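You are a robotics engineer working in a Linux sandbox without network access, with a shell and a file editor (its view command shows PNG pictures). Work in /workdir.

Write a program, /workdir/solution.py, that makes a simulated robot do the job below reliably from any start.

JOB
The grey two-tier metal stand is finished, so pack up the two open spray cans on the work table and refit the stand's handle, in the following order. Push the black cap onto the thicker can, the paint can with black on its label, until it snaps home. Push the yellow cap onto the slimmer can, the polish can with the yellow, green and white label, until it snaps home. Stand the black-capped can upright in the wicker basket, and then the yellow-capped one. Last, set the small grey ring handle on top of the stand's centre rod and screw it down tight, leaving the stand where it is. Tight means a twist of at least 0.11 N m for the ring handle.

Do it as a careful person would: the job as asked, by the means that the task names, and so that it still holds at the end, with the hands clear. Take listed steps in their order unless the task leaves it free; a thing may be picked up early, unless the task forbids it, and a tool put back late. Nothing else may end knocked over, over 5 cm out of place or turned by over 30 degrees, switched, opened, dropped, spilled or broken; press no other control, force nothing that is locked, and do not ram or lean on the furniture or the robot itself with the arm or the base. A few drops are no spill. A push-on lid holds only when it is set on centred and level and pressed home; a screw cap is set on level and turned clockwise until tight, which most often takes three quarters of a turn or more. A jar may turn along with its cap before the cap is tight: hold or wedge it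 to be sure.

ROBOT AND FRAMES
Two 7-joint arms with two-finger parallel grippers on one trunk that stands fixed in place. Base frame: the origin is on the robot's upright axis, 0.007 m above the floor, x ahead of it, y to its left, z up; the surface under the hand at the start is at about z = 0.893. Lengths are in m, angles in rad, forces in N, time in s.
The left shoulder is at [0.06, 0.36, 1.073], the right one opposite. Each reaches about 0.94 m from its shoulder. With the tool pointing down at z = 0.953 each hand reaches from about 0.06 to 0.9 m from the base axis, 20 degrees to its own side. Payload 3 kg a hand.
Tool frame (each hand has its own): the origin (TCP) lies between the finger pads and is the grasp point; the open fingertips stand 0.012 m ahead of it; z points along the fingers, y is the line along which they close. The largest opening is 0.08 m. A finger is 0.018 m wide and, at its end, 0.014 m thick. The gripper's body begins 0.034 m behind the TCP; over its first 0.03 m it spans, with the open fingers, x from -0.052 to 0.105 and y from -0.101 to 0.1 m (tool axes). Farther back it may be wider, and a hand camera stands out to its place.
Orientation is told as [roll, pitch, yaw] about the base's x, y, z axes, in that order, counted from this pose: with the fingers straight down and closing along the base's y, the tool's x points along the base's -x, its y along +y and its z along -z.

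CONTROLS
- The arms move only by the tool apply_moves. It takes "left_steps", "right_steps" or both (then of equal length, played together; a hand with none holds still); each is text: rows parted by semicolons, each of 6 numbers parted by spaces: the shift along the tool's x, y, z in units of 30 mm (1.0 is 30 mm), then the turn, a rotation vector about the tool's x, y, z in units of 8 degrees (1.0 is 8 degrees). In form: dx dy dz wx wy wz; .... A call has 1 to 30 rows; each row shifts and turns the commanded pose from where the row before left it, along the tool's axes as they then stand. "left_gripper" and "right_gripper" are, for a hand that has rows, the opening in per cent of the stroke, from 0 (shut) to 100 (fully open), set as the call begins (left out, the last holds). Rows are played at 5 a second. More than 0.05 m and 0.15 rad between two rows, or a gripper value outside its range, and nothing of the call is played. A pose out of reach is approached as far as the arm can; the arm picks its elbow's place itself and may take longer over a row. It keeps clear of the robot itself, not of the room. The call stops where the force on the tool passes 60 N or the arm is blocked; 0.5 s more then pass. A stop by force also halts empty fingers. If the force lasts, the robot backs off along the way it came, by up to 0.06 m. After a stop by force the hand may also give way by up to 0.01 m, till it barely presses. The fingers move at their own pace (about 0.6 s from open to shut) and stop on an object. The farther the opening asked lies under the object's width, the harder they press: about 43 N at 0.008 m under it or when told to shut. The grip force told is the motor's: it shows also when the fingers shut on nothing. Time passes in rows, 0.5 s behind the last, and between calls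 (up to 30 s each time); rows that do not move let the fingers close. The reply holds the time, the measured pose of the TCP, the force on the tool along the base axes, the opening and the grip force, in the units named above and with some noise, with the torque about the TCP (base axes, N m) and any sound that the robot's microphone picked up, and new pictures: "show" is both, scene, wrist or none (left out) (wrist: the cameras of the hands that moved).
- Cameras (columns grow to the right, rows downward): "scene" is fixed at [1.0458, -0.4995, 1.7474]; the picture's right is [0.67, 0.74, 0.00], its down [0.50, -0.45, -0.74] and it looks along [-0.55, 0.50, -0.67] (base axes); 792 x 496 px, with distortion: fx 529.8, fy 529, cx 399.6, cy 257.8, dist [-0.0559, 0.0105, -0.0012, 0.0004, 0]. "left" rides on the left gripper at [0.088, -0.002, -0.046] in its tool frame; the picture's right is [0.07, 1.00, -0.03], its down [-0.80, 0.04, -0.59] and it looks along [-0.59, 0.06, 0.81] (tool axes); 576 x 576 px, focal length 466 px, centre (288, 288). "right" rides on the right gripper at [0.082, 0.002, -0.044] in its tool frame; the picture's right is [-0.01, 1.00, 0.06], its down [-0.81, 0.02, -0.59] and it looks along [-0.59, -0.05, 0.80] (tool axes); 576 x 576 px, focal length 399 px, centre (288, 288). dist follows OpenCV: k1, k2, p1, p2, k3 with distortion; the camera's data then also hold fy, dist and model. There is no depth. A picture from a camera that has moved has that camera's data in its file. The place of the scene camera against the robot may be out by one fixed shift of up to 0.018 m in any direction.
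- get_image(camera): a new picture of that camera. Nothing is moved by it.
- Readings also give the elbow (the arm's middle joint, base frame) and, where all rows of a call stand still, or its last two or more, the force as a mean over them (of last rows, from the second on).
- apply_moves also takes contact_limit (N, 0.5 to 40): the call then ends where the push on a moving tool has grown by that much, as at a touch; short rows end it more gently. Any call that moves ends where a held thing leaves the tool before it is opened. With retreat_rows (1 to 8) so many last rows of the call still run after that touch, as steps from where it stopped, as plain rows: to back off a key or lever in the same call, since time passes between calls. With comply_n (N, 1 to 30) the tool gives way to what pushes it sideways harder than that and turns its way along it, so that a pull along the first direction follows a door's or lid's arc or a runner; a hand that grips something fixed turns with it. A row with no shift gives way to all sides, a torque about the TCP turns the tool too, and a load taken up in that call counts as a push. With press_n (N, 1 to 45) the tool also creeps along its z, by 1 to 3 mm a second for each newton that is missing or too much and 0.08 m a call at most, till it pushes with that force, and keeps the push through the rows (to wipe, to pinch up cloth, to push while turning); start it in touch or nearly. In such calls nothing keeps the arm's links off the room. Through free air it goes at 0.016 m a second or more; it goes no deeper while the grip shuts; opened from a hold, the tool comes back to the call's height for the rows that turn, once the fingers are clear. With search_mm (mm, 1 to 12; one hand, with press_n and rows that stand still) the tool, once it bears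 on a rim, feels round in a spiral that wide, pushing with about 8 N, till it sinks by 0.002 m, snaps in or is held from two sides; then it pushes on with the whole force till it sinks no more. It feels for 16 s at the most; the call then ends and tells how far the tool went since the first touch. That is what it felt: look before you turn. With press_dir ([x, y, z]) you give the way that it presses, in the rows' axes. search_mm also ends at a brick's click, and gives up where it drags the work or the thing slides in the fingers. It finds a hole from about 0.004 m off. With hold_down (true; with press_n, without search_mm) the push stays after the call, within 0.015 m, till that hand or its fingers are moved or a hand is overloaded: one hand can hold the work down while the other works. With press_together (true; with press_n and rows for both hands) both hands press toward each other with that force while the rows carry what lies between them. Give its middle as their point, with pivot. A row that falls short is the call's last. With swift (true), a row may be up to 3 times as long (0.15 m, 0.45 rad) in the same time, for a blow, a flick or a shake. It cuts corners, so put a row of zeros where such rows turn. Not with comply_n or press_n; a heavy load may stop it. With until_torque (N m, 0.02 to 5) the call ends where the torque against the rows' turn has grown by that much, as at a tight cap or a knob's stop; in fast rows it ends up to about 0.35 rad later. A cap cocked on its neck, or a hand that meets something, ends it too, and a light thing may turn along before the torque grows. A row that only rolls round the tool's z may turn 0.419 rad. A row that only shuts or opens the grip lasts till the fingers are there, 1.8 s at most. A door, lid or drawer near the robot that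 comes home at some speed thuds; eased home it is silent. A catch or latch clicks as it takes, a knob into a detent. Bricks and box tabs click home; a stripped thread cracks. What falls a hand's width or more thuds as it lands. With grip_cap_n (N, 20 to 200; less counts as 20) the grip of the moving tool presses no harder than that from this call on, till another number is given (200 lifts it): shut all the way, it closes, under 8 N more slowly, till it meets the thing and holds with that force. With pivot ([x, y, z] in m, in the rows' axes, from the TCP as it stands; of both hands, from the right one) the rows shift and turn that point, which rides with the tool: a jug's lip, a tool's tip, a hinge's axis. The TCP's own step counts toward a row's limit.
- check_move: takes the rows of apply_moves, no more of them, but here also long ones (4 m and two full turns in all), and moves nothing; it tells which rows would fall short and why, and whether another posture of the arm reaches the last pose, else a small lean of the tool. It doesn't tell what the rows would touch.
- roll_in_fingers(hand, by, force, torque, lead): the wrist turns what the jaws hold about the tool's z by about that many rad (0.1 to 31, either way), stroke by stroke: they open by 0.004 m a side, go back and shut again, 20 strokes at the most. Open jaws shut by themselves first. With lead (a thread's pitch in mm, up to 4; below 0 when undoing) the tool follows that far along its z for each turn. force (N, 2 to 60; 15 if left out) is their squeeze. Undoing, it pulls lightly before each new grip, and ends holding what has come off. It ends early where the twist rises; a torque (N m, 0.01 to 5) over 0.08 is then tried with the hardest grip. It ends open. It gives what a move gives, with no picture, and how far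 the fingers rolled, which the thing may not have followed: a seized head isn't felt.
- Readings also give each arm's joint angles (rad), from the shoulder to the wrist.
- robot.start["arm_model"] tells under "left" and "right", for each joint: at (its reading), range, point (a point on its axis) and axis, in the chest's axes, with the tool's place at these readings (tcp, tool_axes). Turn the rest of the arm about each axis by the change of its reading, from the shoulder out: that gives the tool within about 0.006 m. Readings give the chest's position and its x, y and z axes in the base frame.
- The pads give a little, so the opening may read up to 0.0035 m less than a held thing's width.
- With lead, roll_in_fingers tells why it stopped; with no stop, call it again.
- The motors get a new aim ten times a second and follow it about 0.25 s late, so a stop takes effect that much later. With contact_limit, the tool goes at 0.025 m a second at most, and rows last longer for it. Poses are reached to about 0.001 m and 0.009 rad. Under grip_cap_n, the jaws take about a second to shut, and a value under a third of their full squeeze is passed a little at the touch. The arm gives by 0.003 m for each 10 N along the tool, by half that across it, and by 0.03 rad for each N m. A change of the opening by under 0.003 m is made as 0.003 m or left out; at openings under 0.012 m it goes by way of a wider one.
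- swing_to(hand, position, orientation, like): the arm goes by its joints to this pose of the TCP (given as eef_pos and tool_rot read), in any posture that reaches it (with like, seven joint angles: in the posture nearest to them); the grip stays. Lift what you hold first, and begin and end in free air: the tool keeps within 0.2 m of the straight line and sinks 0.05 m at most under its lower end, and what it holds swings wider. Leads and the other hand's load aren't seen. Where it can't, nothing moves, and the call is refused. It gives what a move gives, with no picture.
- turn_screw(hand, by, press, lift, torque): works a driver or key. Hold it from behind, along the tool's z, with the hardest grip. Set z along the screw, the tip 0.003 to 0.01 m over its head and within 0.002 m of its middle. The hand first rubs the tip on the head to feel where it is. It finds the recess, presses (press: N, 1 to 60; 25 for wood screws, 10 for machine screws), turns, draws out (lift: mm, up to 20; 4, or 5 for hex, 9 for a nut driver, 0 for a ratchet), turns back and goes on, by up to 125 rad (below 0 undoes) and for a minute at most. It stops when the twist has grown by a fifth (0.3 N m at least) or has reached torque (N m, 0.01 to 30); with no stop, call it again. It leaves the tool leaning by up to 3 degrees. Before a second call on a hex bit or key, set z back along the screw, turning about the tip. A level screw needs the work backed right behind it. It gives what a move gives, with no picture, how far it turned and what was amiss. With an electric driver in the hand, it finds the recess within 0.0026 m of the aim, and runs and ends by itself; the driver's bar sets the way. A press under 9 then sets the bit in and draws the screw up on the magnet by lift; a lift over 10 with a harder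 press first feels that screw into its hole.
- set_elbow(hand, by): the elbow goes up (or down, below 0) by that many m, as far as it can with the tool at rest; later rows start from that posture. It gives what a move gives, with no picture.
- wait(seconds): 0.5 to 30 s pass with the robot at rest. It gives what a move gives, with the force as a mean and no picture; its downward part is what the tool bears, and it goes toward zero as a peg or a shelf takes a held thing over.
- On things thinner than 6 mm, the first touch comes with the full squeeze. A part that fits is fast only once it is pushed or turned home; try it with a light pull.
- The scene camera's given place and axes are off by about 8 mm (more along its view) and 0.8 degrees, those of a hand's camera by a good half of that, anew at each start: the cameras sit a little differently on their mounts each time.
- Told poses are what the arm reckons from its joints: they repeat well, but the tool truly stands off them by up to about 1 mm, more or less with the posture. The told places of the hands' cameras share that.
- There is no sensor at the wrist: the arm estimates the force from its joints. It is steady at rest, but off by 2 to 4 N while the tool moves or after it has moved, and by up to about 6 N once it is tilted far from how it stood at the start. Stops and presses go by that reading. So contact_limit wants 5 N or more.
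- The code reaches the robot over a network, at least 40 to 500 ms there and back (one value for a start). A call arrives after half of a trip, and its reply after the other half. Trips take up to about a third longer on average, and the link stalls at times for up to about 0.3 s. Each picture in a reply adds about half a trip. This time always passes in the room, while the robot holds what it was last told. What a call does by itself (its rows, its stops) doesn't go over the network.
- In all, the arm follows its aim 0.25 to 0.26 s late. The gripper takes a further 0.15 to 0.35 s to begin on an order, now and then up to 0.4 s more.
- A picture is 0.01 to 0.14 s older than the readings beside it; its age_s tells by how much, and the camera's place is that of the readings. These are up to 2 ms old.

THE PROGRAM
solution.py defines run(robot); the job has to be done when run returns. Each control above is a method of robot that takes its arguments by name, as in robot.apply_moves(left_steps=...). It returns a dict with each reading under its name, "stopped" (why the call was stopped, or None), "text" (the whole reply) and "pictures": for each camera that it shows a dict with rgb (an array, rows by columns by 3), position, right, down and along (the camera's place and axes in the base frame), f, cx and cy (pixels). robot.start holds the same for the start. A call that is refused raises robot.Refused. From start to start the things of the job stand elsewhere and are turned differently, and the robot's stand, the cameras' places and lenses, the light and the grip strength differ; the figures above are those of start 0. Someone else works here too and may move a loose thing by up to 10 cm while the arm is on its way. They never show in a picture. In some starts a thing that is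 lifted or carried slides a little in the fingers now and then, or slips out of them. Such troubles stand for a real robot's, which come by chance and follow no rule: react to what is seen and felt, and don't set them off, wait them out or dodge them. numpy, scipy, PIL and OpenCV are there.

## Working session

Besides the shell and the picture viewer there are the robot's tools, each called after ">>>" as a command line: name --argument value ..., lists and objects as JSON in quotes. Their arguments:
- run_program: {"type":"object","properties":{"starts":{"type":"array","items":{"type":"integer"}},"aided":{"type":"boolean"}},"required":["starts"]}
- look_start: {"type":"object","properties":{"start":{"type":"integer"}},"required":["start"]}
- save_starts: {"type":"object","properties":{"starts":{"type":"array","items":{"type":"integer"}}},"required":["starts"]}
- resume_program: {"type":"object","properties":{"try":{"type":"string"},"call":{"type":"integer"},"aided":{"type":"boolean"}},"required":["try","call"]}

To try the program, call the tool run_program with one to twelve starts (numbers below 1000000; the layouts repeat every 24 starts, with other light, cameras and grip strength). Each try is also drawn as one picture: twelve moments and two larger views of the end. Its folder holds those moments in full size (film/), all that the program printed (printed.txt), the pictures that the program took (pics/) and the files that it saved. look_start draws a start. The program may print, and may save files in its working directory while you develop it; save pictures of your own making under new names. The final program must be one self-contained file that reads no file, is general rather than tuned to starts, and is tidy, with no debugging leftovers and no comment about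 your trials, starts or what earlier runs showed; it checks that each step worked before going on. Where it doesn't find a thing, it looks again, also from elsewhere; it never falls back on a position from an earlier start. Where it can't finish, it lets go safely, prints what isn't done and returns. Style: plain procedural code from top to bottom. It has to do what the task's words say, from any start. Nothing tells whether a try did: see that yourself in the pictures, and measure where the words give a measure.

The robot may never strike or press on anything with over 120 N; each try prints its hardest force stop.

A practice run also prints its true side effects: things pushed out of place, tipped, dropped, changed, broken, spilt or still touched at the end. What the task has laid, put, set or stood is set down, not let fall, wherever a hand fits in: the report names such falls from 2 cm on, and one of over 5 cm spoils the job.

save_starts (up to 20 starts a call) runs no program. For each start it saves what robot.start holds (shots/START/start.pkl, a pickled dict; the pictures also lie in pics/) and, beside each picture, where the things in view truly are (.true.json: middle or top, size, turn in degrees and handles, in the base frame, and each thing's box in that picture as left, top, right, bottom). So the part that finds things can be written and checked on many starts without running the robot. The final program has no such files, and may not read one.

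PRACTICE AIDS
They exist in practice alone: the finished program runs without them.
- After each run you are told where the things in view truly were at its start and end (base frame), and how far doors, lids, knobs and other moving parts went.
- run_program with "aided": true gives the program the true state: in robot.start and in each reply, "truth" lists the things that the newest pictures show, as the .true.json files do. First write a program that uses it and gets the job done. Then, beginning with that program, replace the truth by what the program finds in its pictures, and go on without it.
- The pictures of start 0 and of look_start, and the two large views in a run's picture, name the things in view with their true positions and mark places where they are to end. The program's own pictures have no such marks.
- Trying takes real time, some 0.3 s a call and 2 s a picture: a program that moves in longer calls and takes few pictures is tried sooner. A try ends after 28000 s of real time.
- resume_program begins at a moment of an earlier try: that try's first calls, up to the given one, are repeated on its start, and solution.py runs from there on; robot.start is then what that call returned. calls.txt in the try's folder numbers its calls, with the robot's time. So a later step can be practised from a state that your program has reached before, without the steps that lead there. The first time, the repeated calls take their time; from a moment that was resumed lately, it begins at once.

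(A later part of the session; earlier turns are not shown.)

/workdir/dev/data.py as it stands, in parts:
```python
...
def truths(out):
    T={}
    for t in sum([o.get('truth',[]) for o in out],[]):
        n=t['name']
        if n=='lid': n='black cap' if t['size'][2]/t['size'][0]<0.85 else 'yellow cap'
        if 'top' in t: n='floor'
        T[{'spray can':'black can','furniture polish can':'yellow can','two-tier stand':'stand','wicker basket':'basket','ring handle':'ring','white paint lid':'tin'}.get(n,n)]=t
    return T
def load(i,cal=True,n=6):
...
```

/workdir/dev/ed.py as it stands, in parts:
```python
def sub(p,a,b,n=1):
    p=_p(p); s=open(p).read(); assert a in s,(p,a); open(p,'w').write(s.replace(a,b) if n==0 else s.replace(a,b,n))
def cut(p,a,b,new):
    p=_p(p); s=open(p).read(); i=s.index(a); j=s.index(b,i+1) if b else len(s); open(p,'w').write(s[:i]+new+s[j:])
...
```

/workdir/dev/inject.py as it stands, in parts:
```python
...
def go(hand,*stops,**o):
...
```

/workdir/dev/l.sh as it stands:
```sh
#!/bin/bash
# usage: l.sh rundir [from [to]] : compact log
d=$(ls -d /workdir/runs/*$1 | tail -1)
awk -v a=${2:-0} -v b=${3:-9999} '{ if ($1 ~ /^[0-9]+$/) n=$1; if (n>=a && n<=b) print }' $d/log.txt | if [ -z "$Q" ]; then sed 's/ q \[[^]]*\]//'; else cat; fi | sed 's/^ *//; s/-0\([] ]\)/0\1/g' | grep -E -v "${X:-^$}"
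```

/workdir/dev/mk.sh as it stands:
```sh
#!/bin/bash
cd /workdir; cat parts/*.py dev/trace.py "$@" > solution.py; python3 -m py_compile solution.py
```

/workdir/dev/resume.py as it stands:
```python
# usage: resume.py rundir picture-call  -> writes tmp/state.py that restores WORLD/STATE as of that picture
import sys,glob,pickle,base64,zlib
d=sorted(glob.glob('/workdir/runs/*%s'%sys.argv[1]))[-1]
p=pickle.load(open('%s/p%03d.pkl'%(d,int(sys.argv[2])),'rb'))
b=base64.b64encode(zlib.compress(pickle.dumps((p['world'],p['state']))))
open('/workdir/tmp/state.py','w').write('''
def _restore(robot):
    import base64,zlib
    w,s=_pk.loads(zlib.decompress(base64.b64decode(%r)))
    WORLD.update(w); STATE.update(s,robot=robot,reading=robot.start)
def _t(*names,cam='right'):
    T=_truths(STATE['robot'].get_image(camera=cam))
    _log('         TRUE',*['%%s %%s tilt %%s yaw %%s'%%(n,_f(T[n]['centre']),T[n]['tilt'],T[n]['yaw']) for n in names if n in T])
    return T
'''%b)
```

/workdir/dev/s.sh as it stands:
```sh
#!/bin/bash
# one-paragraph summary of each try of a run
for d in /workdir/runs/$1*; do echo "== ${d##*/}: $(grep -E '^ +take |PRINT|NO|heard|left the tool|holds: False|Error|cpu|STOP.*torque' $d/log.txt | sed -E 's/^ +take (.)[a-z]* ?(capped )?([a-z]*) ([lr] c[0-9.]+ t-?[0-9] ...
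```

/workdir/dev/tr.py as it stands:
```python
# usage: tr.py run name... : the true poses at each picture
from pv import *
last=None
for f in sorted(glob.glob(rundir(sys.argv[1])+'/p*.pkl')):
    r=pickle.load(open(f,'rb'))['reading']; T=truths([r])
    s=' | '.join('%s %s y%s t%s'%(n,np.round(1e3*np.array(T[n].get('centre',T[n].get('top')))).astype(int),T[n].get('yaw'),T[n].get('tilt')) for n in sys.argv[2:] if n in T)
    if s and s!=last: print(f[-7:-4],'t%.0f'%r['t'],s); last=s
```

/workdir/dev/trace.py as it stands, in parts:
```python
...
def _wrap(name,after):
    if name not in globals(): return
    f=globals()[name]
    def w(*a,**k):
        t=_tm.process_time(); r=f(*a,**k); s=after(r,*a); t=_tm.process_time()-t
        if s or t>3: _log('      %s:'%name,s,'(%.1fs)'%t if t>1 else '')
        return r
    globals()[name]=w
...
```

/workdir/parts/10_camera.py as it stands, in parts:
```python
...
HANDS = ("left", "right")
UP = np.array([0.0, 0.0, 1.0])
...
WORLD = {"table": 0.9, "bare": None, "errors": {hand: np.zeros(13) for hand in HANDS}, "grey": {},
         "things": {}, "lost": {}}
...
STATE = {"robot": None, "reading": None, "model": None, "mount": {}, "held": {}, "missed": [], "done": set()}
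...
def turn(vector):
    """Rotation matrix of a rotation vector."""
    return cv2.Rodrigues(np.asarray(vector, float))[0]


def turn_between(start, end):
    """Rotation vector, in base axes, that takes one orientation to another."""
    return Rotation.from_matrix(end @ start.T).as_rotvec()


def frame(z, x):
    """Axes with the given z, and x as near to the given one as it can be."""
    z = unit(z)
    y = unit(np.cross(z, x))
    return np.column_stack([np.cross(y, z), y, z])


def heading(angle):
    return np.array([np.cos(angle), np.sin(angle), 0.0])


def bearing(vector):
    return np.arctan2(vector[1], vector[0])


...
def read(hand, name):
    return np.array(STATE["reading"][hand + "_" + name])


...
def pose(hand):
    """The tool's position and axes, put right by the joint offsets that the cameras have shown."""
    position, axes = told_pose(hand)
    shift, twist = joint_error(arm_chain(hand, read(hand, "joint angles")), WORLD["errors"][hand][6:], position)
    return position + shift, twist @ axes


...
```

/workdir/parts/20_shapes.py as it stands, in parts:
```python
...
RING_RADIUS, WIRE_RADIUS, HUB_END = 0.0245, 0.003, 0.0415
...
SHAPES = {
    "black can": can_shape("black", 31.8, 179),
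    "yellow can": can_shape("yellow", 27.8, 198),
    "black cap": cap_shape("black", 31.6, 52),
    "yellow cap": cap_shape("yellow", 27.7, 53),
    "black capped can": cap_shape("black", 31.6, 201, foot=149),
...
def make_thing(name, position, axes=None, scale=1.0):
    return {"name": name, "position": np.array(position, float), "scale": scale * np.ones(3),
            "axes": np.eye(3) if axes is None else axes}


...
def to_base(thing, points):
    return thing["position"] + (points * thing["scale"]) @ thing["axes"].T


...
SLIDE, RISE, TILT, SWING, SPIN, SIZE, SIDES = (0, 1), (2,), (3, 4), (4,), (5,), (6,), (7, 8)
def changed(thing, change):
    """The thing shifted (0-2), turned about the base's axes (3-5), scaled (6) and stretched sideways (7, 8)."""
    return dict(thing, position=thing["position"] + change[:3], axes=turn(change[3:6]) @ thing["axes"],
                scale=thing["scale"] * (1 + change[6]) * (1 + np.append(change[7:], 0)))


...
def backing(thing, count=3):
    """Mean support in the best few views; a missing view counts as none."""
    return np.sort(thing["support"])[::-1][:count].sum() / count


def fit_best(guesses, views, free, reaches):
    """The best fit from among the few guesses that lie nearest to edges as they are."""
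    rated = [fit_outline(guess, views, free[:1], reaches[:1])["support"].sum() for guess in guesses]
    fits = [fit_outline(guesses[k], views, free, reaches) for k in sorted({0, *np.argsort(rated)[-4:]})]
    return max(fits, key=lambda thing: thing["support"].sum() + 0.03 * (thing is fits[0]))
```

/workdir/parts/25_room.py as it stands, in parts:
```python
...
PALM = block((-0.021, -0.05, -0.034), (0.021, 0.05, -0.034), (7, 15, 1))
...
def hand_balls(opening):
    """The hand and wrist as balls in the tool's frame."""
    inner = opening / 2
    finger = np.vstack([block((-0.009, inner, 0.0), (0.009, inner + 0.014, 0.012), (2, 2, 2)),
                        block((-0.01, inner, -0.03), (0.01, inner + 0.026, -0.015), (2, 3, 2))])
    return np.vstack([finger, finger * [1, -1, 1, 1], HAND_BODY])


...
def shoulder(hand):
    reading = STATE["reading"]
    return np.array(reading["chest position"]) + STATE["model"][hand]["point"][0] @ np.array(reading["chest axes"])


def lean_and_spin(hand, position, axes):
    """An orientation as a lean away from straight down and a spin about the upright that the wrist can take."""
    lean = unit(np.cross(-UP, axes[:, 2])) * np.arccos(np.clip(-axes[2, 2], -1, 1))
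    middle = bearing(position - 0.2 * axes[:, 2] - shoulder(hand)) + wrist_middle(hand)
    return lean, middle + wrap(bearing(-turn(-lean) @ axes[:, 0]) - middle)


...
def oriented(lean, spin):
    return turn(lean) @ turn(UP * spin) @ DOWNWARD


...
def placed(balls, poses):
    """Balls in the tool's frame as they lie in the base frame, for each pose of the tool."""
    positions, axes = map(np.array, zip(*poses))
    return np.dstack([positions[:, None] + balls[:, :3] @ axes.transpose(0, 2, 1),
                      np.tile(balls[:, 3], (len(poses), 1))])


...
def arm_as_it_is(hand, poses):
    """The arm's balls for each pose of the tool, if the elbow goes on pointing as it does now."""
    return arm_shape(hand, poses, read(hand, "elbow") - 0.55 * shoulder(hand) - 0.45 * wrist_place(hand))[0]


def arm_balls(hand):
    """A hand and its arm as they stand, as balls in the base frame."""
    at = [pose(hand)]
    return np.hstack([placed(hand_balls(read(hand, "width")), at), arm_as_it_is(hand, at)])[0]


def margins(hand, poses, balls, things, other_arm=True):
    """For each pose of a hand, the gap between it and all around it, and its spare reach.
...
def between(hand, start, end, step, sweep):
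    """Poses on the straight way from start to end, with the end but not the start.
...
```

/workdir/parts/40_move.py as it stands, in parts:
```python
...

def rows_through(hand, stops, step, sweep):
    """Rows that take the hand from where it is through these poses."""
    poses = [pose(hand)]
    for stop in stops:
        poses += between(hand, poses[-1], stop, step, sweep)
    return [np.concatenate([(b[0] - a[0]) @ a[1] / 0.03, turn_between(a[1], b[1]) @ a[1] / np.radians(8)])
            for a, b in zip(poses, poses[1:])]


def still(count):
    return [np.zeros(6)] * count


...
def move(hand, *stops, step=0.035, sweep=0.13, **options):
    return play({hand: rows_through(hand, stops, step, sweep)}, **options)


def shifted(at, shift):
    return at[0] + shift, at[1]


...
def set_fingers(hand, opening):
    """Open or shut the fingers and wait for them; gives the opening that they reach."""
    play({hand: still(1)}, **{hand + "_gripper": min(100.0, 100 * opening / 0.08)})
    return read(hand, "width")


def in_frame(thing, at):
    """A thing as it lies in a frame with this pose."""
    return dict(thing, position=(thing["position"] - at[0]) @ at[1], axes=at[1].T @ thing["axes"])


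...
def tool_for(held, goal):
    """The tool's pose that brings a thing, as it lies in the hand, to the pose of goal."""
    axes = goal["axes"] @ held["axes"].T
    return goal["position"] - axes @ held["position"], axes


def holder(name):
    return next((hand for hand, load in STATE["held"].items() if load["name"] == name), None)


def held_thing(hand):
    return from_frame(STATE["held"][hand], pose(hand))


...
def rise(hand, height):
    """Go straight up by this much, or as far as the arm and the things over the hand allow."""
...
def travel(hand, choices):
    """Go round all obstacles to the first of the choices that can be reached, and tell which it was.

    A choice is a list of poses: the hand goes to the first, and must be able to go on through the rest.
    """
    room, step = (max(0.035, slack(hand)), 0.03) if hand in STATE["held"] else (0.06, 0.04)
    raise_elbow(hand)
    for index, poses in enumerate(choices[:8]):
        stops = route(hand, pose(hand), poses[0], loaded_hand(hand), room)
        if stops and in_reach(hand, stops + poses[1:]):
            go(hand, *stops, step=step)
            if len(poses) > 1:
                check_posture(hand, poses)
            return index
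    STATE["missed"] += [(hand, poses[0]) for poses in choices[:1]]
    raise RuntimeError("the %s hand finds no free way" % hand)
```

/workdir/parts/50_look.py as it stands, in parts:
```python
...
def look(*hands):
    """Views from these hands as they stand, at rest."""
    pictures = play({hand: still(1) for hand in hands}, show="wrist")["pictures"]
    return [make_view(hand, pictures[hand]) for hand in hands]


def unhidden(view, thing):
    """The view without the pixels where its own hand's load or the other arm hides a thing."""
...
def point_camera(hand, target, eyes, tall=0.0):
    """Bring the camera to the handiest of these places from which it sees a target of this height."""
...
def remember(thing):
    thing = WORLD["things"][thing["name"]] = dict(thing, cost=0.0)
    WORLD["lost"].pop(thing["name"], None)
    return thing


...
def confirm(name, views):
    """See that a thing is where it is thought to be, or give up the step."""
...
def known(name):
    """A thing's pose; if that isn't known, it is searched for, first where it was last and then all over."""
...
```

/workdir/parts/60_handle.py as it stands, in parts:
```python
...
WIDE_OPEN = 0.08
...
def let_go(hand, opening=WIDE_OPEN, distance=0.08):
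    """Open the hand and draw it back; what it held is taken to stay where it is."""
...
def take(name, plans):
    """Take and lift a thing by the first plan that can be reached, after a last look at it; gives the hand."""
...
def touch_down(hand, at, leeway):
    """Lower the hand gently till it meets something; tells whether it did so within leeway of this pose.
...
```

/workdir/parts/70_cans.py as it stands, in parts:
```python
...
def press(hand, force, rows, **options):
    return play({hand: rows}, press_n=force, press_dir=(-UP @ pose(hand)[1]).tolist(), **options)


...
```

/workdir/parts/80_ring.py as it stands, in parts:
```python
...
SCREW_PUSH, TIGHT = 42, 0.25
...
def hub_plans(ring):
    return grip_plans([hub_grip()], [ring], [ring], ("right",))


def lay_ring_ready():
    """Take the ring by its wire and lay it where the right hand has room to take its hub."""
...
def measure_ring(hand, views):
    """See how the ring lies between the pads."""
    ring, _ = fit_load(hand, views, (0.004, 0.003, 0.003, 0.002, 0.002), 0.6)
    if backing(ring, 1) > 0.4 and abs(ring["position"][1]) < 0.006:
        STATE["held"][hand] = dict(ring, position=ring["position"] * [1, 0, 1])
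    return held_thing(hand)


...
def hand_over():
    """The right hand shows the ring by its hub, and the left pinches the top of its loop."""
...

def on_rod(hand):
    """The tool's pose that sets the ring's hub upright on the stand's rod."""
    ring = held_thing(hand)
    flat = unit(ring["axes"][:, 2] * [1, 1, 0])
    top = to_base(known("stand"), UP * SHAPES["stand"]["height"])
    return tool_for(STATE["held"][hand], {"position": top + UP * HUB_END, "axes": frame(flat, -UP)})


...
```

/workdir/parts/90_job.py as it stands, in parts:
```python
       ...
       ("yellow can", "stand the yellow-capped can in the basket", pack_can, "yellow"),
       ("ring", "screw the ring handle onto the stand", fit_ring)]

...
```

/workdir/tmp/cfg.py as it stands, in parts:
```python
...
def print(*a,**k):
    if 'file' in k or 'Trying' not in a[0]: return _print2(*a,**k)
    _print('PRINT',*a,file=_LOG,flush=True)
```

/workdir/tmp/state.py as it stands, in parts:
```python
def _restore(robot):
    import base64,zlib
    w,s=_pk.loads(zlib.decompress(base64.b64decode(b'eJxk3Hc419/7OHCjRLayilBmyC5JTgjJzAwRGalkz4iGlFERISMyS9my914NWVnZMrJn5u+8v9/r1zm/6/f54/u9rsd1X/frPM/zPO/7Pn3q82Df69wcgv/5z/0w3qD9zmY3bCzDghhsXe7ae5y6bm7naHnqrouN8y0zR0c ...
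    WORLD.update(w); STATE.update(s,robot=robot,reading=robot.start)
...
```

```bash
cd /workdir && cat dev/ed.py; sed -n '/^def fit_best/,/^def [a-z_]*(.*):$/p' parts/*.py | head -30; grep -n "^def \|^[A-Z_, ]* = " parts/10_camera.py parts/20_shapes.py parts/30_find.py | cut -c1-150; dev/s.sh 037_start95; dev/s.sh 036_start83; python3 dev/tr.py 037_start95 basket | head -30
```

```text
def sub(p,a,b,n=1):
    p=_p(p); s=open(p).read(); assert a in s,(p,a); open(p,'w').write(s.replace(a,b) if n==0 else s.replace(a,b,n))
def cut(p,a,b,new):
    p=_p(p); s=open(p).read(); i=s.index(a); j=s.index(b,i+1) if b else len(s); open(p,'w').write(s[:i]+new+s[j:])
def _p(p):
    import glob
    return glob.glob('/workdir/parts/%s_*.py'%p)[0] if isinstance(p,int) else p
def fit_best(guesses, views, free, reaches):
    """The best fit from among the few guesses that lie nearest to edges as they are."""
    rated = [fit_outline(guess, views, free[:1], reaches[:1])["support"].sum() for guess in guesses]
    fits = [fit_outline(guesses[k], views, free, reaches) for k in sorted({0, *np.argsort(rated)[-4:]})]
    return max(fits, key=lambda thing: thing["support"].sum() + 0.03 * (thing is fits[0]))


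# ---------------------------------------------------------------- room and reach

LEVEL_TURN = 1.8


def other_hand(hand):
parts/10_camera.py:11:HANDS = ("left", "right")
parts/10_camera.py:12:UP = np.array([0.0, 0.0, 1.0])
parts/10_camera.py:13:DOWNWARD = np.diag([-1.0, 1.0, -1.0])
parts/10_camera.py:16:WORLD = {"table": 0.9, "bare": None, "errors": {hand: np.zeros(13) for hand in HANDS}, "grey": {},
parts/10_camera.py:20:STATE = {"robot": None, "reading": None, "model": None, "mount": {}, "held": {}, "missed": [], "done": set()}
parts/10_camera.py:25:def unit(vector):
parts/10_camera.py:30:def turn(vector):
parts/10_camera.py:35:def turn_between(start, end):
parts/10_camera.py:40:def frame(z, x):
parts/10_camera.py:47:def heading(angle):
parts/10_camera.py:51:def bearing(vector):
parts/10_camera.py:55:def wrap(angle):
parts/10_camera.py:61:def arm_chain(hand, joints):
parts/10_camera.py:74:def joint_error(chain, offsets, position):
parts/10_camera.py:79:def read(hand, name):
parts/10_camera.py:83:def told_pose(hand):
parts/10_camera.py:87:def pose(hand):
parts/10_camera.py:96:def blur(image, width):
parts/10_camera.py:100:def disc(radius):
parts/10_camera.py:104:def wicker_hull(tones):
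parts/10_camera.py:118:def tones_of(hand, rgb):
parts/10_camera.py:126:def make_view(hand, picture):
parts/10_camera.py:135:def true_camera(view, errors):
parts/10_camera.py:142:def place_camera(view):
parts/10_camera.py:153:def cover(view, points):
parts/10_camera.py:157:def project(view, points):
parts/10_camera.py:163:def sample(image, pixels):
parts/10_camera.py:169:def level_grid(low, high, step, z):
parts/10_camera.py:174:def table_texture(view, grid):
parts/10_camera.py:186:def match_table(views, search):
parts/10_camera.py:215:def table_misfit(guess, views, pairs, rays, weights):
parts/10_camera.py:226:def calibrate(views):
parts/20_shapes.py:3:def lathe(profile, axes=None, core=(0, 0)):
parts/20_shapes.py:15:def arc(radius, height, bend, first, last):
parts/20_shapes.py:21:def can_shape(colour, radius, top):
parts/20_shapes.py:30:def cap_shape(colour, radius, top, foot=0):
parts/20_shapes.py:37:def drum(radius, bottom, top):
parts/20_shapes.py:41:RING_RADIUS, WIRE_RADIUS, HUB_END = 0.0245, 0.003, 0.0415
parts/20_shapes.py:42:HUB = [(0, 29, 0), (7.2, 29, 0), (8.2, 32, 0), (7.2, 41.3, 0), (0, 41.3, 0)]
parts/20_shapes.py:43:BASKET_CORE = np.array([0.14, 0.0825])
parts/20_shapes.py:49:SHAPES = {
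parts/20_shapes.py:66:def make_thing(name, position, axes=None, scale=1.0):
parts/20_shapes.py:71:def size_of(thing, measure):
parts/20_shapes.py:75:def tone_weights(thing):
parts/20_shapes.py:79:def to_base(thing, points):
parts/20_shapes.py:83:def middle_of(thing):
parts/20_shapes.py:87:def part_outline(part, eye):
parts/20_shapes.py:113:def whole_outline(thing, view):
parts/20_shapes.py:124:def outline(thing, view):
parts/20_shapes.py:131:def edge_strength(edge):
parts/20_shapes.py:135:def nearest_edges(view, weights, pixels, normals, reach):
parts/20_shapes.py:154:SLIDE, RISE, TILT, SWING, SPIN, SIZE, SIDES = (0, 1), (2,), (3, 4), (4,), (5,), (6,), (7, 8)
parts/20_shapes.py:157:def changed(thing, change):
parts/20_shapes.py:163:def fit_outline(thing, views, free, reaches=(0.008, 0.006, 0.004, 0.003, 0.002)):
parts/20_shapes.py:194:def backing(thing, count=3):
parts/20_shapes.py:199:def fit_best(guesses, views, free, reaches):
parts/30_find.py:3:WORK_AREA = np.array([[0.28, -0.85], [1.15, 0.6]])
parts/30_find.py:6:def edge_maps(view, weights, slack):
parts/30_find.py:18:def tile_scores(guess, view, maps, tile):
parts/30_find.py:31:def floor_rise(points):
parts/30_find.py:42:def scan(guesses, views, areas, count, step):
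parts/30_find.py:71:def around(position, distance):
parts/30_find.py:75:def has_colour(tones, colour):
parts/30_find.py:82:def colour_share(thing, views):
parts/30_find.py:99:def merit(thing, views):
parts/30_find.py:105:def flat_ring(place, direction):
parts/30_find.py:111:def toppled(thing, place, lean, direction):
parts/30_find.py:118:def flipped(thing):
parts/30_find.py:122:def sureness(cap, view):
parts/30_find.py:141:def right_way_round(thing, views):
parts/30_find.py:147:def best_first(candidates, views):
parts/30_find.py:152:def find_standing(name, views, area=WORK_AREA, scale=None):
parts/30_find.py:169:def along_axis(thing):
parts/30_find.py:176:def find_fallen(thing, views, area):
parts/30_find.py:190:def colour_peaks(colour, views, area, count):
parts/30_find.py:203:def find_leaning(can, views, area):
parts/30_find.py:217:def clearance(can):
parts/30_find.py:223:def has_room(thing):
parts/30_find.py:228:def find_basket(views):
parts/30_find.py:247:def fit_basket(basket, views, sides):
== 037_start95: bcap r c0.9 t-30|35 press snap|ycap l c0.3 t-0|67 press snap|bcapped can r c2.7 t-82|ycapped can r c1.8 t-70|r r c1.1 t-0|T26|T4|T3|T2|cpu 96
== 036_start83: bcap l c0.4 t-0|34 press snap|ycan l c2.5 t60|ycap r c0.1 t-0|85 press snap|bcapped can r c3.3 t-76|ycapped can r c3.1 t-72|r r c0.3 t0|183 go left the tool|! the ring slipped out of the fingers.|r r c0.2 t0|T5|2 T3|cpu 85
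003 t8 basket [ 676 -488  983] y77.0 t6
109 t263 basket [ 674 -485  984] y77.0 t7
144 t366 basket [ 660 -490  984] y74.0 t7
148 t377 basket [ 652 -490  984] y72.0 t7
151 t381 basket [ 649 -490  984] y72.0 t7
154 t386 basket [ 648 -490  984] y71.0 t7
```

```bash
cd /workdir && dev/l.sh 037_start95 84 160 | grep -v "raise_elbow\|look<" | cut -c1-150; cat dev/tr.py
```

```text
remember: basket [673 -495 921] m1.00 s0.956 err[1.3 -2.3 -1.8] tilt 5.5/6 
take black capped can r c2.7 t-82 r c2.7 t-82
86 t214 go<travel<take r [816 -175 1071] [22 78 -75] F [0 0 -1] Tz-0.35 w80.0
87 t215 go<travel<take r [823 -163 1061] [1 82 -96] F [3 1 -1] Tz0.03 w80.0
remember: black capped can [833 -73 904] m0.74 s1.036 err[0.0 -0.3 -0.3] tilt 0.0/0 
89 t218 go<take<take r [825 -148 1059] [1 82 -95] F [2 0 -4] Tz0.06 w80.0
90 t221 take<take<set_in_basket r [832 -79 1049] [1 82 -95] F [0 0 -1] Tz-0.09 w80.0
91 t223 set_fingers<take<take r [832 -79 1049] [-1 82 -97] F [1 0 -1] Tz-0.12 w67.6
92 t224 go<take<take r [833 -79 1063] [3 82 -92] F [2 2 -5] Tz-0.21 w67.6
94 t231 go<travel<hover r [664 -399 1167] [-18 77 -91] F [2 3 -5] Tz0.25 w67.6
96 t236 go<travel<point_camera l [490 -168 1294] [-6 -32 -45] F [-2 1 0] Tz0.07 w80.0
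measure_load: [-140.5 0.0 25.7] sup 0 | black capped can [656 -405 1023] m-1.00 s1.036 err[-0.4 0.4 -0.3] tilt 5.6/6 
98 t243 touch_down<set_in_basket<pack_can r [666 -400 1078] [-20 78 -93] F [1 2 -7] Tz0.20 w67.6
99 t245 touch_down<set_in_basket<pack_can r [666 -400 1067] [-20 78 -93] F [3 2 -2] Tz0.23 w67.6 STOP 8 (right hand): touch
100 t246 check_load<touch_down<set_in_basket r [666 -400 1067] [-20 78 -93] F [3 2 -3] Tz0.23 w67.6
remember: black capped can [657 -406 923] m-1.00 s1.036 err[0.5 -0.0 -100.9] tilt 5.6/6 
101 t248 set_fingers<let_go<set_in_basket r [665 -400 1066] [-20 78 -93] F [2 2 0] Tz0.21 w79.7
102 t249 let_go<set_in_basket<pack_can r [672 -418 1070] [-20 78 -93] F [2 0 -1] Tz0.07 w79.7
103 t251 let_go<set_in_basket<pack_can r [689 -475 1083] [-20 77 -93] F [2 2 -1] Tz0.18 w79.7
remember: black capped can [657 -406 922] m-1.00 s1.036 err[0.6 -0.5 -101.6] tilt 5.5/6 
104 t253 rise<set_in_basket<pack_can r [688 -475 1192] [-20 77 -93] F [1 0 -1] Tz-0.25 w79.7
106 t258 go<travel<park l [338 414 1403] [0 0 0] F [1 1 0] Tz-0.05 w80.0
108 t262 go<travel<point_camera r [616 -432 1319] [1 6 -56] F [1 0 2] Tz-0.22 w79.7
111 t270 go<travel<point_camera r [657 -394 1289] [-6 28 121] F [-2 -3 2] Tz-0.02 w79.7
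112 t272 go<travel<point_camera r [666 -386 1282] [18 31 164] F [2 0 2] Tz-0.25 w79.7
115 t277 go<travel<point_camera r [693 -528 1324] [-6 13 121] F [1 -3 3] Tz-0.31 w79.7
118 t282 go<travel<point_camera r [605 -520 1337] [-6 7 31] F [1 -3 3] Tz-0.32 w79.7
remember: basket [672 -494 922] m1.00 s0.945 err[0.3 -2.4 -1.1] tilt 6.9/7 
remember: black capped can [661 -383 915] m0.84 s1.036 err[-0.1 -0.8 -3.4] tilt 7.0/7 
take yellow capped can r c1.8 t-70 r c1.8 t-70
121 t310 go<travel<take r [667 58 1074] [-1 70 -62] F [2 1 -2] Tz-0.04 w79.7
remember: yellow capped can [625 134 904] m0.95 s0.980 err[0.6 -0.0 -0.9] tilt 0.0/0 
123 t313 go<take<take r [662 73 1070] [1 70 -58] F [3 1 -1] Tz0.12 w79.7
124 t316 take<take<set_in_basket r [627 130 1045] [1 70 -58] F [2 0 -2] Tz0.13 w79.7
125 t318 set_fingers<take<take r [627 130 1045] [0 70 -58] F [4 2 -1] Tz0.20 w56.1
126 t320 go<take<take r [627 129 1060] [0 70 -58] F [3 1 -6] Tz0.15 w56.1
route:  (4.4s)
128 t331 go<travel<hover r [602 -498 1249] [-4 64 -91] F [1 1 -6] Tz-0.09 w56.1
129 t333 go<travel<hover r [704 -456 1167] [-4 64 -91] F [0 1 -4] Tz-0.26 w56.1
131 t339 go<travel<point_camera l [468 -293 1295] [-11 -31 -21] F [-1 -1 1] Tz0.07 w80.0
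measure_load: [-129.9 0.0 53.3] sup 0 | yellow capped can [700 -467 1025] m-1.00 s0.980 err[-0.1 0.6 -2.5] tilt 6.5/7 
133 t345 touch_down<set_in_basket<pack_can r [702 -457 1080] [-3 63 -91] F [1 1 -6] Tz-0.01 w56.1
134 t348 touch_down<set_in_basket<pack_can r [703 -457 1067] [-4 63 -91] F [1 0 -5] Tz-0.07 w56.1 STOP 9 (right hand): touch
135 t349 check_load<touch_down<set_in_basket r [703 -457 1066] [-4 63 -91] F [1 0 -5] Tz-0.07 w56.1
remember: yellow capped can [699 -468 925] m-1.00 s0.980 err[-1.8 0.3 -102.5] tilt 7.1/7 
136 t350 set_fingers<let_go<set_in_basket r [703 -457 1067] [-3 63 -91] F [1 -1 0] Tz-0.04 w80.0
137 t352 let_go<set_in_basket<pack_can r [702 -474 1076] [-4 63 -91] F [1 0 -1] Tz-0.29 w80.0
138 t354 let_go<set_in_basket<pack_can r [705 -528 1103] [-4 63 -91] F [3 1 -1] Tz-0.02 w80.0
remember: yellow capped can [699 -468 927] m-1.00 s0.980 err[-2.0 0.2 -101.0] tilt 6.9/7 
139 t356 rise<set_in_basket<pack_can r [704 -528 1224] [-3 63 -91] F [4 0 -1] Tz0.03 w80.0
141 t361 go<travel<park l [339 415 1405] [0 0 0] F [-1 0 1] Tz0.08 w80.0
143 t365 go<travel<point_camera r [612 -428 1313] [1 6 -55] F [0 -1 3] Tz-0.17 w80.0
146 t374 go<travel<point_camera r [653 -389 1288] [-6 28 121] F [0 -4 5] Tz-0.03 w80.0
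147 t376 go<travel<point_camera r [661 -382 1283] [18 31 164] F [-1 -1 5] Tz-0.04 w80.0
150 t380 go<travel<point_camera r [689 -522 1329] [-6 14 121] F [0 -2 1] Tz-0.22 w80.0
153 t385 go<travel<point_camera r [602 -515 1337] [-5 8 31] F [0 -3 3] Tz-0.21 w80.0
remember: basket [650 -498 921] m0.84 s0.973 err[3.7 -1.3 -2.8] tilt 5.9/7 
remember: black capped can [642 -376 914] m0.80 s1.036 err[1.0 -0.7 -3.3] tilt 6.9/7 
remember: yellow capped can [681 -446 922] m0.86 s0.980 err[0.7 -1.2 -1.2] tilt 6.7/7 
take ring r c1.1 t-0
156 t411 go<travel<take r [405 233 1004] [0 0 -28] F [-1 0 0] Tz-0.15 w80.0
remember: ring [441 215 910] m0.90 s1.000 err[0.3 -0.3 -0.9] tilt 95.0/95 
158 t413 go<take<take r [408 233 989] [0 0 -28] F [-1 -2 2] Tz-0.09 w36.3
159 t417 take<take<fit_ring r [408 233 920] [0 0 -29] F [0 -1 2] Tz-0.19 w36.3
160 t418 set_fingers<take<take r [408 233 920] [0 0 -29] F [1 0 2] Tz-0.18 w14.6
# usage: tr.py run name... : the true poses at each picture
from pv import *
last=None
for f in sorted(glob.glob(rundir(sys.argv[1])+'/p*.pkl')):
    r=pickle.load(open(f,'rb'))['reading']; T=truths([r])
    s=' | '.join('%s %s y%s t%s'%(n,np.round(1e3*np.array(T[n].get('centre',T[n].get('top')))).astype(int),T[n].get('yaw'),T[n].get('tilt')) for n in sys.argv[2:] if n in T)
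    if s and s!=last: print(f[-7:-4],'t%.0f'%r['t'],s); last=s
```

View /workdir/runs/037_start95/film.png

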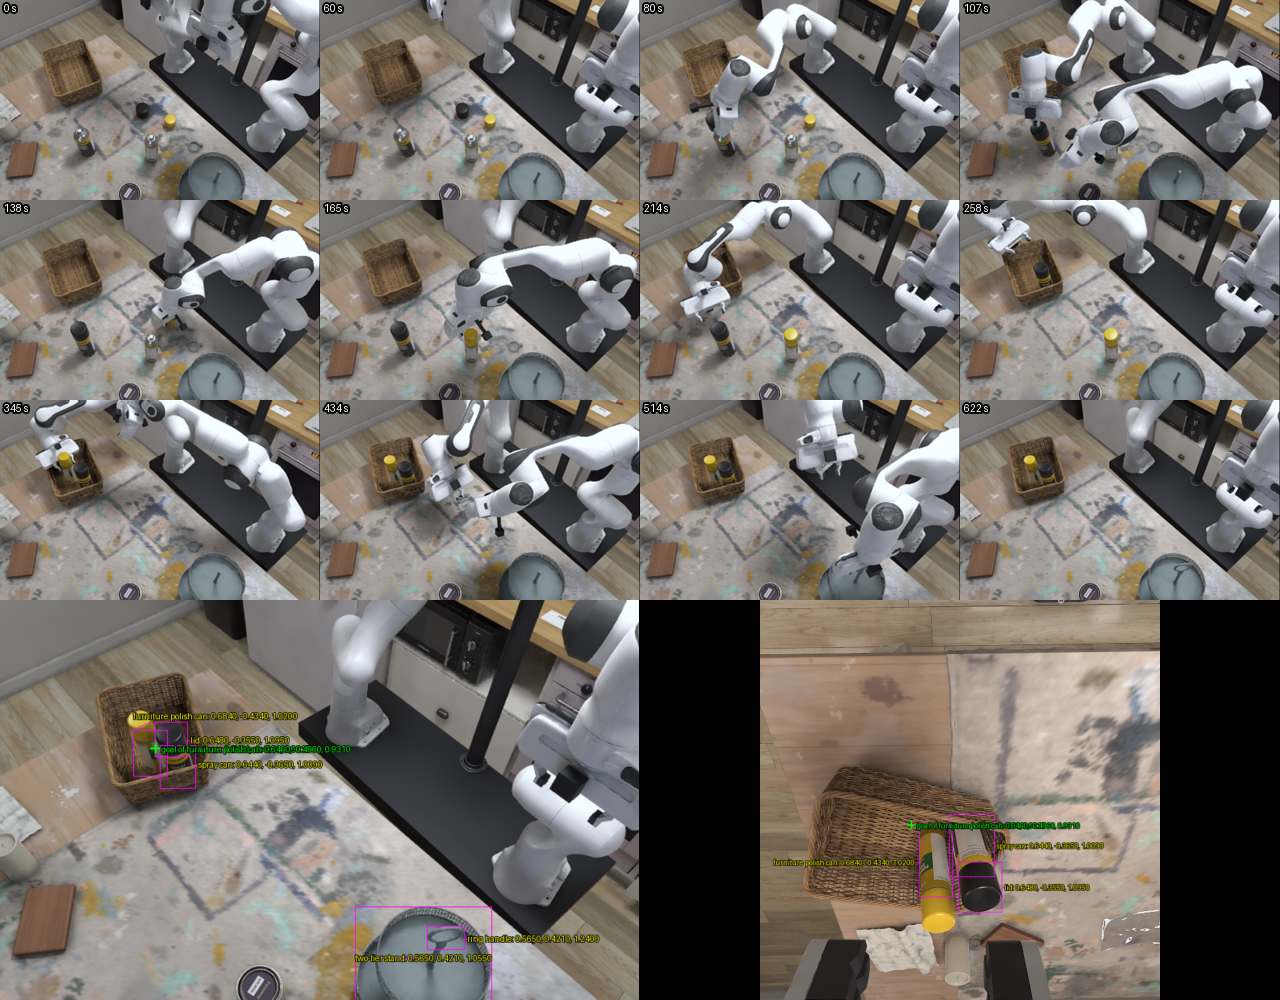

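```bash
cd /workdir/dev && cat > t_bask.py <<'E'
from pv import *
for d in sorted(glob.glob('/workdir/runs/0*_start*')):
    fs=sorted(glob.glob(d+'/p*.pkl')); tr=[]
    if len(fs)<20 or int(d.split('/')[-1][:3])<int(sys.argv[1]): continue
    for f in fs:
        try: r=pickle.load(open(f,'rb'))['reading']
        except Exception: continue
        T=truths([r])
        if 'basket' in T: tr.append((np.array(T['basket']['centre']),T['basket']['yaw'],T['basket']['tilt']))
    if tr and (tr[0][2]>0 or np.linalg.norm(tr[-1][0]-tr[0][0])>0.004): print(d[-11:],int(d.split('start')[1])%24,'tilt',tr[0][2],tr[-1][2],'moved',np.round(1e3*(tr[-1][0]-tr[0][0])),tr[-1][1]-tr[0][1])
E
python3 t_bask.py 20; df -h /workdir | tail -1
```

```text
024_start47 23 tilt 6 7 moved [-4.  0.  1.] 0.0
026_start53 5 tilt 6 6 moved [12. 41. -2.] 33.0
027_start49 1 tilt 6 7 moved [-3.  2.  1.] 0.0
027_start50 2 tilt 6 6 moved [0. 0. 0.] 0.0
027_start53 5 tilt 6 6 moved [-1.  0.  0.] 0.0
030_start49 1 tilt 6 7 moved [-2.  2.  1.] 0.0
030_start50 2 tilt 6 11 moved [  6. -12.   1.] 0.0
030_start57 9 tilt 6 7 moved [-2.  2.  0.] 0.0
031_start49 1 tilt 6 7 moved [-3.  2.  1.] 0.0
031_start50 2 tilt 6 6 moved [0. 1. 0.] 0.0
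031_start53 5 tilt 6 7 moved [-4.  2.  1.] 0.0
031_start59 11 tilt 6 6 moved [0. 0. 0.] 0.0
031_start60 12 tilt 6 7 moved [-150.   35.   -5.] -43.0
033_start60 12 tilt 6 7 moved [-2.  3.  0.] 0.0
033_start61 13 tilt 6 6 moved [ 15. -35.   0.] -7.0
033_start62 14 tilt 6 7 moved [-3.  3.  1.] 0.0
033_start66 18 tilt 5 6 moved [-2.  1.  1.] 0.0
034_start71 23 tilt 6 6 moved [ 0. -1.  0.] 0.0
034_start73 1 tilt 6 6 moved [0. 0. 0.] 0.0
034_start74 2 tilt 6 6 moved [0. 0. 0.] 0.0
035_start70 22 tilt 0 0 moved [-1. -6.  0.] -3.0
035_start75 3 tilt 0 0 moved [ -7. -34.   0.] 2.0
035_start77 5 tilt 6 6 moved [0. 0. 0.] 0.0
036_start80 8 tilt 6 6 moved [0. 0. 0.] 0.0
036_start81 9 tilt 6 6 moved [0. 1. 0.] 0.0
036_start83 11 tilt 6 9 moved [ 13. -11.  -2.] 1.0
036_start84 12 tilt 6 7 moved [-2.  2.  0.] 0.0
036_start85 13 tilt 6 7 moved [-2.  3.  1.] 0.0
036_start86 14 tilt 6 6 moved [0. 0. 0.] 0.0
037_start90 18 tilt 5 6 moved [ 0. -5.  1.] -2.0
037_start95 23 tilt 6 7 moved [-28.  -2.   1.] -6.0
037_start97 1 tilt 6 6 moved [ 0. -1.  0.] 0.0
037_start98 2 tilt 6 7 moved [-1.  4.  1.] 0.0
/dev/vda        252G  8.4G   73G  11% /
```

```bash
cd /workdir/dev && cat > e_.py <<'E'
from ed import *
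cut(80,'def on_rod(hand):',None,'''def rod_top():
    return to_base(known("stand"), UP * SHAPES["stand"]["height"])


def seated_ring(facing):
    """The ring with its hub on the stand's rod and its loop facing this way."""
    return make_thing("ring", rod_top() + UP * HUB_END, frame(heading(facing), -UP))


def look_at_rod():
    """Both hands' views, from just over the stand's rod and from beside it; the stand is measured in them."""
    top = rod_top()
    towards, above = bearing(shoulder("right") - top), top + UP * (HUB_END + RING_RADIUS + 0.025)
    travel("left", [[(above, oriented([0, 0, 0], towards + np.pi / 2 + spin))] for spin in (0.0, 0.3, -0.3)])
    point_camera("right", top + UP * 0.03, [top + heading(towards + angle) * away + UP * height
                                            for angle in (-0.2, 0, 0.2) for away in (0.24, 0.3, 0.38)
                                            for height in (0.08, 0.14)])
    views = look(*HANDS)
    confirm("stand", views)
    return views


def turning_rows(stand, angle, sweep):
    """Rows that turn the tool clockwise about the rod of the stand, which is given in the tool's frame."""
    count = int(angle / sweep) + 1
    step = -stand["axes"][:, 2] * angle / count
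    return [row_between((np.zeros(3), np.eye(3)), (stand["position"] - turn(step) @ stand["position"], turn(step)))] * count


def thread_holds():
    """Pull lightly on the ring, and see whether the stand follows."""
    start, heights = pose("left"), []
    for lift in (0.0, 0.006, 0.012):
        move("left", shifted(start, UP * lift), step=0.002)
        guesses = [changed(known("stand"), np.eye(9)[2] * up) for up in np.arange(0, lift + 0.001, 0.002)]
        heights.append(fit_best(guesses, look("right"), RISE, (0.003, 0.002, 0.002))["position"][2])
        if lift and heights[-1] - heights[0] > 0.4 * lift:
            move("left", start, step=0.002)
            return True
    return False


def start_thread():
    """Lower the ring onto the rod and give it its first part of a turn; let go of it once it holds."""
    ring = measure_ring("left", look_at_rod())
    at = tool_for(STATE["held"]["left"], seated_ring(bearing(ring["axes"][:, 2])))
    go("left", shifted(at, UP * 0.012), step=0.005, sweep=0.05)
    if not touch_down("left", at, 0.006):
        rise("left", 0.04)
        raise RuntimeError("the ring missed the rod")
    rows = turning_rows(in_frame(known("stand"), pose("left")), 1.3, 0.1)
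    press("left", 12, still(4))
    press("left", 12, rows)
    press("left", 1, still(6))
    if not thread_holds():
        rise("left", 0.03)
        raise RuntimeError("the ring's thread did not take")
    remember(held_thing("left"))
    del STATE["held"]["left"]
    set_fingers("left", WIDE_OPEN)


def set_ring_on():
    if not holder("ring"):
        if not any(plan["cost"] < 2.0 for plan in hub_plans(known("ring"))):
            lay_ring_ready()
        take("ring", hub_plans(known("ring")))
    if holder("ring") == "right":
        hand_over()
    start_thread()
    STATE["done"].add("ring")


def find_ring_on_rod():
    views = [unhidden(view, seated_ring(0.0)) for view in look_at_rod()]
    ring = fit_best([seated_ring(facing) for facing in np.arange(0, np.pi, 0.1)], views, RISE + SLIDE, (0.002, 0.0015))
    if backing(ring, 1) < 0.3:
        STATE["done"].discard("ring")
        raise RuntimeError("the ring is not on the rod")
    return ring


def screw_by(angle):
    """Turn the ring on by this angle; tells whether it came tight before that.

    The push keeps the light stand from turning along. One rise of the twist may be noise; three in a row are not.
    """
    stand, rises = in_frame(known("stand"), pose("left")), 0
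    end = lean_and_spin("left", *pose("left"))[1] - angle
    for _ in range(12):
        remaining = lean_and_spin("left", *pose("left"))[1] - end
        if rises == 3 or (remaining < 0.05 and not rises):
            break
        press("left", SCREW_PUSH, still(5))
        rows = turning_rows(stand, 0.14, 0.02) if rises else turning_rows(stand, remaining, 0.112)
        rises = rises + 1 if "torque" in (press("left", SCREW_PUSH, rows, until_torque=TIGHT)["stopped"] or "") else 0
    press("left", 1, still(8))
    return rises == 3


def screw_ring():
    """Screw the ring down in half turns, with the fingers across its loop and the palm on top of it."""
    ring = WORLD["things"].pop("ring", None) or find_ring_on_rod()
    middle = rod_top() + UP * (HUB_END + RING_RADIUS + WIRE_RADIUS + PALM[0, 2])
    end = bearing(shoulder("right") - middle) + 0.27
    for angle in [(bearing(ring["axes"][:, 2]) - end) % np.pi] + [np.pi] * 8:
        at = (middle, oriented([0, 0, 0], end + angle))
        move("left", shifted(pose("left"), UP * 0.004), shifted(at, UP * 0.008), sweep=0.14)
        touched = touch_down("left", at, 0.012)
        if not touched or abs(set_fingers("left", 0.0) - 2 * (RING_RADIUS + WIRE_RADIUS)) > 0.008:
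            let_go("left", distance=0.06)
            raise RuntimeError("the fingers did not close across the ring's loop")
        middle = np.append(middle[:2], pose("left")[0][2])
        if screw_by(angle):
            STATE["done"].add("tight")
            break
        set_fingers("left", WIDE_OPEN)
    let_go("left", distance=0.09)
    if "tight" not in STATE["done"]:
        raise LookupError("the ring did not come tight")
''')
sub(90,'''       ("ring", "screw the ring handle onto the stand", fit_ring)]''','''       ("ring", "set the ring handle on the stand's rod", set_ring_on),
       ("tight", "screw the ring handle down tight", screw_ring)]''')
cut(40,'def rows_through','def still','''def row_between(start, end):
    return np.append((end[0] - start[0]) @ start[1] / 0.03, turn_between(start[1], end[1]) @ start[1] / np.radians(8))


def rows_through(hand, stops, step, sweep):
    """Rows that take the hand from where it is through these poses."""
    poses = [pose(hand)]
    for stop in stops:
        poses += between(hand, poses[-1], stop, step, sweep)
    return [row_between(start, end) for start, end in zip(poses, poses[1:])]


''')
sub(40,'''    STATE["missed"] += [(hand, poses[0]) for poses in choices[:1]]
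''','''    STATE["missed"] += [(hand, poses[0]) for poses in choices[:1]]
    if choices and pose(hand)[0][2] < WORLD["table"] + 0.35:
        rise(hand, 0.03 if hand in STATE["held"] else 0.12)
''')
sub(40,'''    A choice is a list of poses: the hand goes to the first, and must be able to go on through the rest.
''','''    A choice is a list of poses: the hand goes to the first, and must be able to go on through the rest.
    A hand that finds no way goes up a little, to where it has more room for the next try.
''')
sub(25,'''    at = [pose(hand)]
    return np.hstack([placed(hand_balls(read(hand, "width")), at), arm_as_it_is(hand, at)])[0]
''','''    at = [pose(hand)]
    upper = np.vstack([np.linspace(shoulder(hand), end, 6) for end in (read(hand, "elbow"), shoulder(hand) - UP * 0.25)])
    return np.vstack([np.insert(upper, 3, 0.075, axis=1), placed(hand_balls(read(hand, "width")), at)[0],
                      arm_as_it_is(hand, at)[0]])
''')
E
python3 e_.py; cd ..; grep -n "arm_balls" parts/*.py dev/*.py | cut -c1-140; sed -n '/^SHAPES = /,/^def size_of/p' parts/20_shapes.py; sed -n '/^def changed/,/^def fit_best/p' parts/20_shapes.py; cat dev/inject.py
```

```text
parts/25_room.py:153:def arm_balls(hand):
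parts/25_room.py:177:        few, arm = both[:, ::-2], arm_balls(other_hand(hand))[::-2]
parts/50_look.py:37:    for *middle, radius in arm_balls(other_hand(view["hand"])):
parts/50_look.py:48:    balls = arm_balls(other_hand(hand))
dev/t_.py:5:R=arm_balls('right'); print((np.linalg.norm(B[:,None,:3]-R[:,:3],axis=-1)-B[:,None,3]-R[:,3]).min())
SHAPES = {
    "black can": can_shape("black", 31.8, 179),
    "yellow can": can_shape("yellow", 27.8, 198),
    "black cap": cap_shape("black", 31.6, 52),
    "yellow cap": cap_shape("yellow", 27.7, 53),
    "black capped can": cap_shape("black", 31.6, 201, foot=149),
    "yellow capped can": cap_shape("yellow", 27.7, 220, foot=167),
    "tin": {"parts": [drum(43, 0, 95)], "radius": 0.0435, "height": 0.098, "solid": [(44, 0, 98)]},
    "stand": {"parts": [drum(94.8, 203, 240), drum(4.5, 208, 300)], "radius": 0.121, "height": 0.3,
              "solid": [(76, 0, 62), (121, 58, 105), (96, 200, 243), (6, 0, 300)]},
    "ring": {"parts": [lathe(arc(24.5, 0, 2.9, -90, 292.5)), lathe(HUB, frame([1, 0, 0], UP))],
             "radius": HUB_END, "height": 0.012, "solid": [(40, -4, 7)], "tones": (0.5, 4, 2, 0)},
    "basket": {"parts": [lathe([(42, 0, 0)] + arc(33, 123, 7, 0, 90) + [(0, 130, 0)],
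                               core=1000 * BASKET_CORE)], "radius": 0.2, "height": 0.13, "tones": (0, 0, 0, 1)},
}


def make_thing(name, position, axes=None, scale=1.0):
    return {"name": name, "position": np.array(position, float), "scale": scale * np.ones(3),
            "axes": np.eye(3) if axes is None else axes}


def size_of(thing, measure):
def changed(thing, change):
    """The thing shifted (0-2), turned about the base's axes (3-5), scaled (6) and stretched sideways (7, 8)."""
    return dict(thing, position=thing["position"] + change[:3], axes=turn(change[3:6]) @ thing["axes"],
                scale=thing["scale"] * (1 + change[6]) * (1 + np.append(change[7:], 0)))


def fit_outline(thing, views, free, reaches=(0.008, 0.006, 0.004, 0.003, 0.002)):
    """Move a thing till its outline lies on the pictures' edges, looking for them within each reach in turn.

    The result's "support" holds, for each view that shows it, the share of its outline that found an edge.
    """
    nudges = np.eye(9)[list(free)] * [1, 1, 1, 20, 20, 20, 10, 10, 10] * 0.001
    for reach in reaches:
        slopes, gaps, weights, support = [], [], [], []
        for view in views:
            points, pixels, normals, share = outline(thing, view)
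            if share < 0.25:
                continue
            fineness = view["f"] / max(np.linalg.norm(to_base(thing, points.mean(axis=0)) - view["position"]), 0.05)
            gap, strength = nearest_edges(view, tone_weights(thing), pixels, normals, max(2.0, reach * fineness))
            close = max(0.9, 0.4 * reaches[-1] * fineness)
            support.append(np.mean(strength * (np.abs(gap) < 1.3 * close)))
            slopes.append(np.column_stack([np.sum((project(view, to_base(changed(thing, nudge), points)) - pixels)
                                                  * normals, axis=1) for nudge in nudges]) / close)
            gaps.append(gap / close)
            weights.append(strength)
        if not support:
            return dict(thing, support=np.zeros(0))
        slope, gap, weight = np.vstack(slopes), np.concatenate(gaps), np.concatenate(weights)
        step = np.zeros(len(nudges))
        for width in (8.0, 4.0, 2.0, 1.0, 0.7, 0.7):
            trust = slope.T * weight / (1 + ((gap - slope @ step) / width) ** 2)
            step = np.linalg.solve(trust @ slope + 0.2 * np.eye(len(step)), trust @ gap)
        thing = dict(changed(thing, step @ nudges), support=np.array(support))
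    return thing


def backing(thing, count=3):
    """Mean support in the best few views; a missing view counts as none."""
    return np.sort(thing["support"])[::-1][:count].sum() / count


def fit_best(guesses, views, free, reaches):


# ================= dev only: let loads fall on purpose, to practise the recovery
_go=go; _DROP={}; _RNG=[None]
def go(hand,*stops,**o):
    name=STATE['held'].get(hand,{}).get('name'); f=_sys._getframe(1); names=[]
    while f: names.append(f.f_code.co_name); f=f.f_back
    key=name if name!='ring' else 'ring '+hand
    if names[0]=='travel' and _DROP.get(key) and not {'stand_up','put_aside'}&set(names):
        _DROP[key]-=1
        rows=rows_through(hand,stops,o.get('step',0.035),0.13); k=int(_RNG[0].uniform(*_SPAN)*len(rows))
        if k: play({hand:rows[:k]})
        play({hand:rows[k:k+4]},**{hand+'_gripper':min(100,100*(read(hand,'width')+0.012)/0.08)})
        _log('      DROP',name,'%d/%d'%(k,len(rows)))
        set_fingers(hand,0.0); check_load(hand)
    return _go(hand,*stops,**o)
_run2=run
def run(robot):
    _RNG[0]=np.random.default_rng(int(abs(sum(robot.start['left_eef_pos'])+sum(robot.start['pictures']['scene']['position']))*1e5))
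    _setup(_RNG[0]); _run2(robot)
```

```bash
cd /workdir && python3 dev/resume.py 037_start96 212 && cat > tmp/x.py <<'E'
_r3=run; _sb=screw_by; _C=[0]
def screw_by(angle):
    _C[0]+=1
    if _C[0] in (2,4,6):
        r=_sb(angle*[0.3,0.55,0.8][_C[0]//2-1])
        if r: return r
        let_go("left",distance=0.06); raise RuntimeError("dev")
    return _sb(angle)
_wrap('find_ring_on_rod',lambda r,*a:'%s facing %.0f true %s stand %s'%(r['support'],np.degrees(bearing(r['axes'][:,2])),_N['truth']['ring'],_N['truth']['stand']))
def run(robot):
    _restore(robot); _r3(robot)
E
dev/mk.sh tmp/state.py tmp/x.py
```

```text
(no output)
```

>>> resume_program --try "037_start96" --call 212 --aided true

```text
start 96: the program ran to its end; ended at 682 s after 106 calls; force stops 0; side effects: none; picture: runs/039_start96/film.png
truly, at the start (base frame, m): spray can middle [0.857, -0.113, 0.984], turned 68.0 degrees; furniture polish can middle [0.667, 0.19, 0.997], turned -24.0 degrees; wicker basket top [0.588, -0.272, 0.9], turned -177.0 degrees; two-tier stand middle [0.562, 0.425, 1.043], turned 105.0 degrees; lid middle [0.527, -0.03, 0.919], turned 55.0 degrees; wicker basket middle [0.588, -0.272, 0.953], turned -177.0 degrees
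truly, at the end (base frame, m): spray can middle [0.679, -0.302, 0.991], turned 33.0 degrees; furniture polish can middle [0.491, -0.241, 1.004], turned -16.0 degrees; wicker basket top [0.588, -0.272, 0.9], turned -177.0 degrees; two-tier stand middle [0.561, 0.426, 1.043], turned 106.0 degrees; ring handle middle [0.561, 0.426, 1.228], turned -32.0 degrees; lid middle [0.491, -0.241, 1.103], turned 48.0 degrees
Trying again, since dev.
Trying again, since dev.
Trying again, since dev.
```

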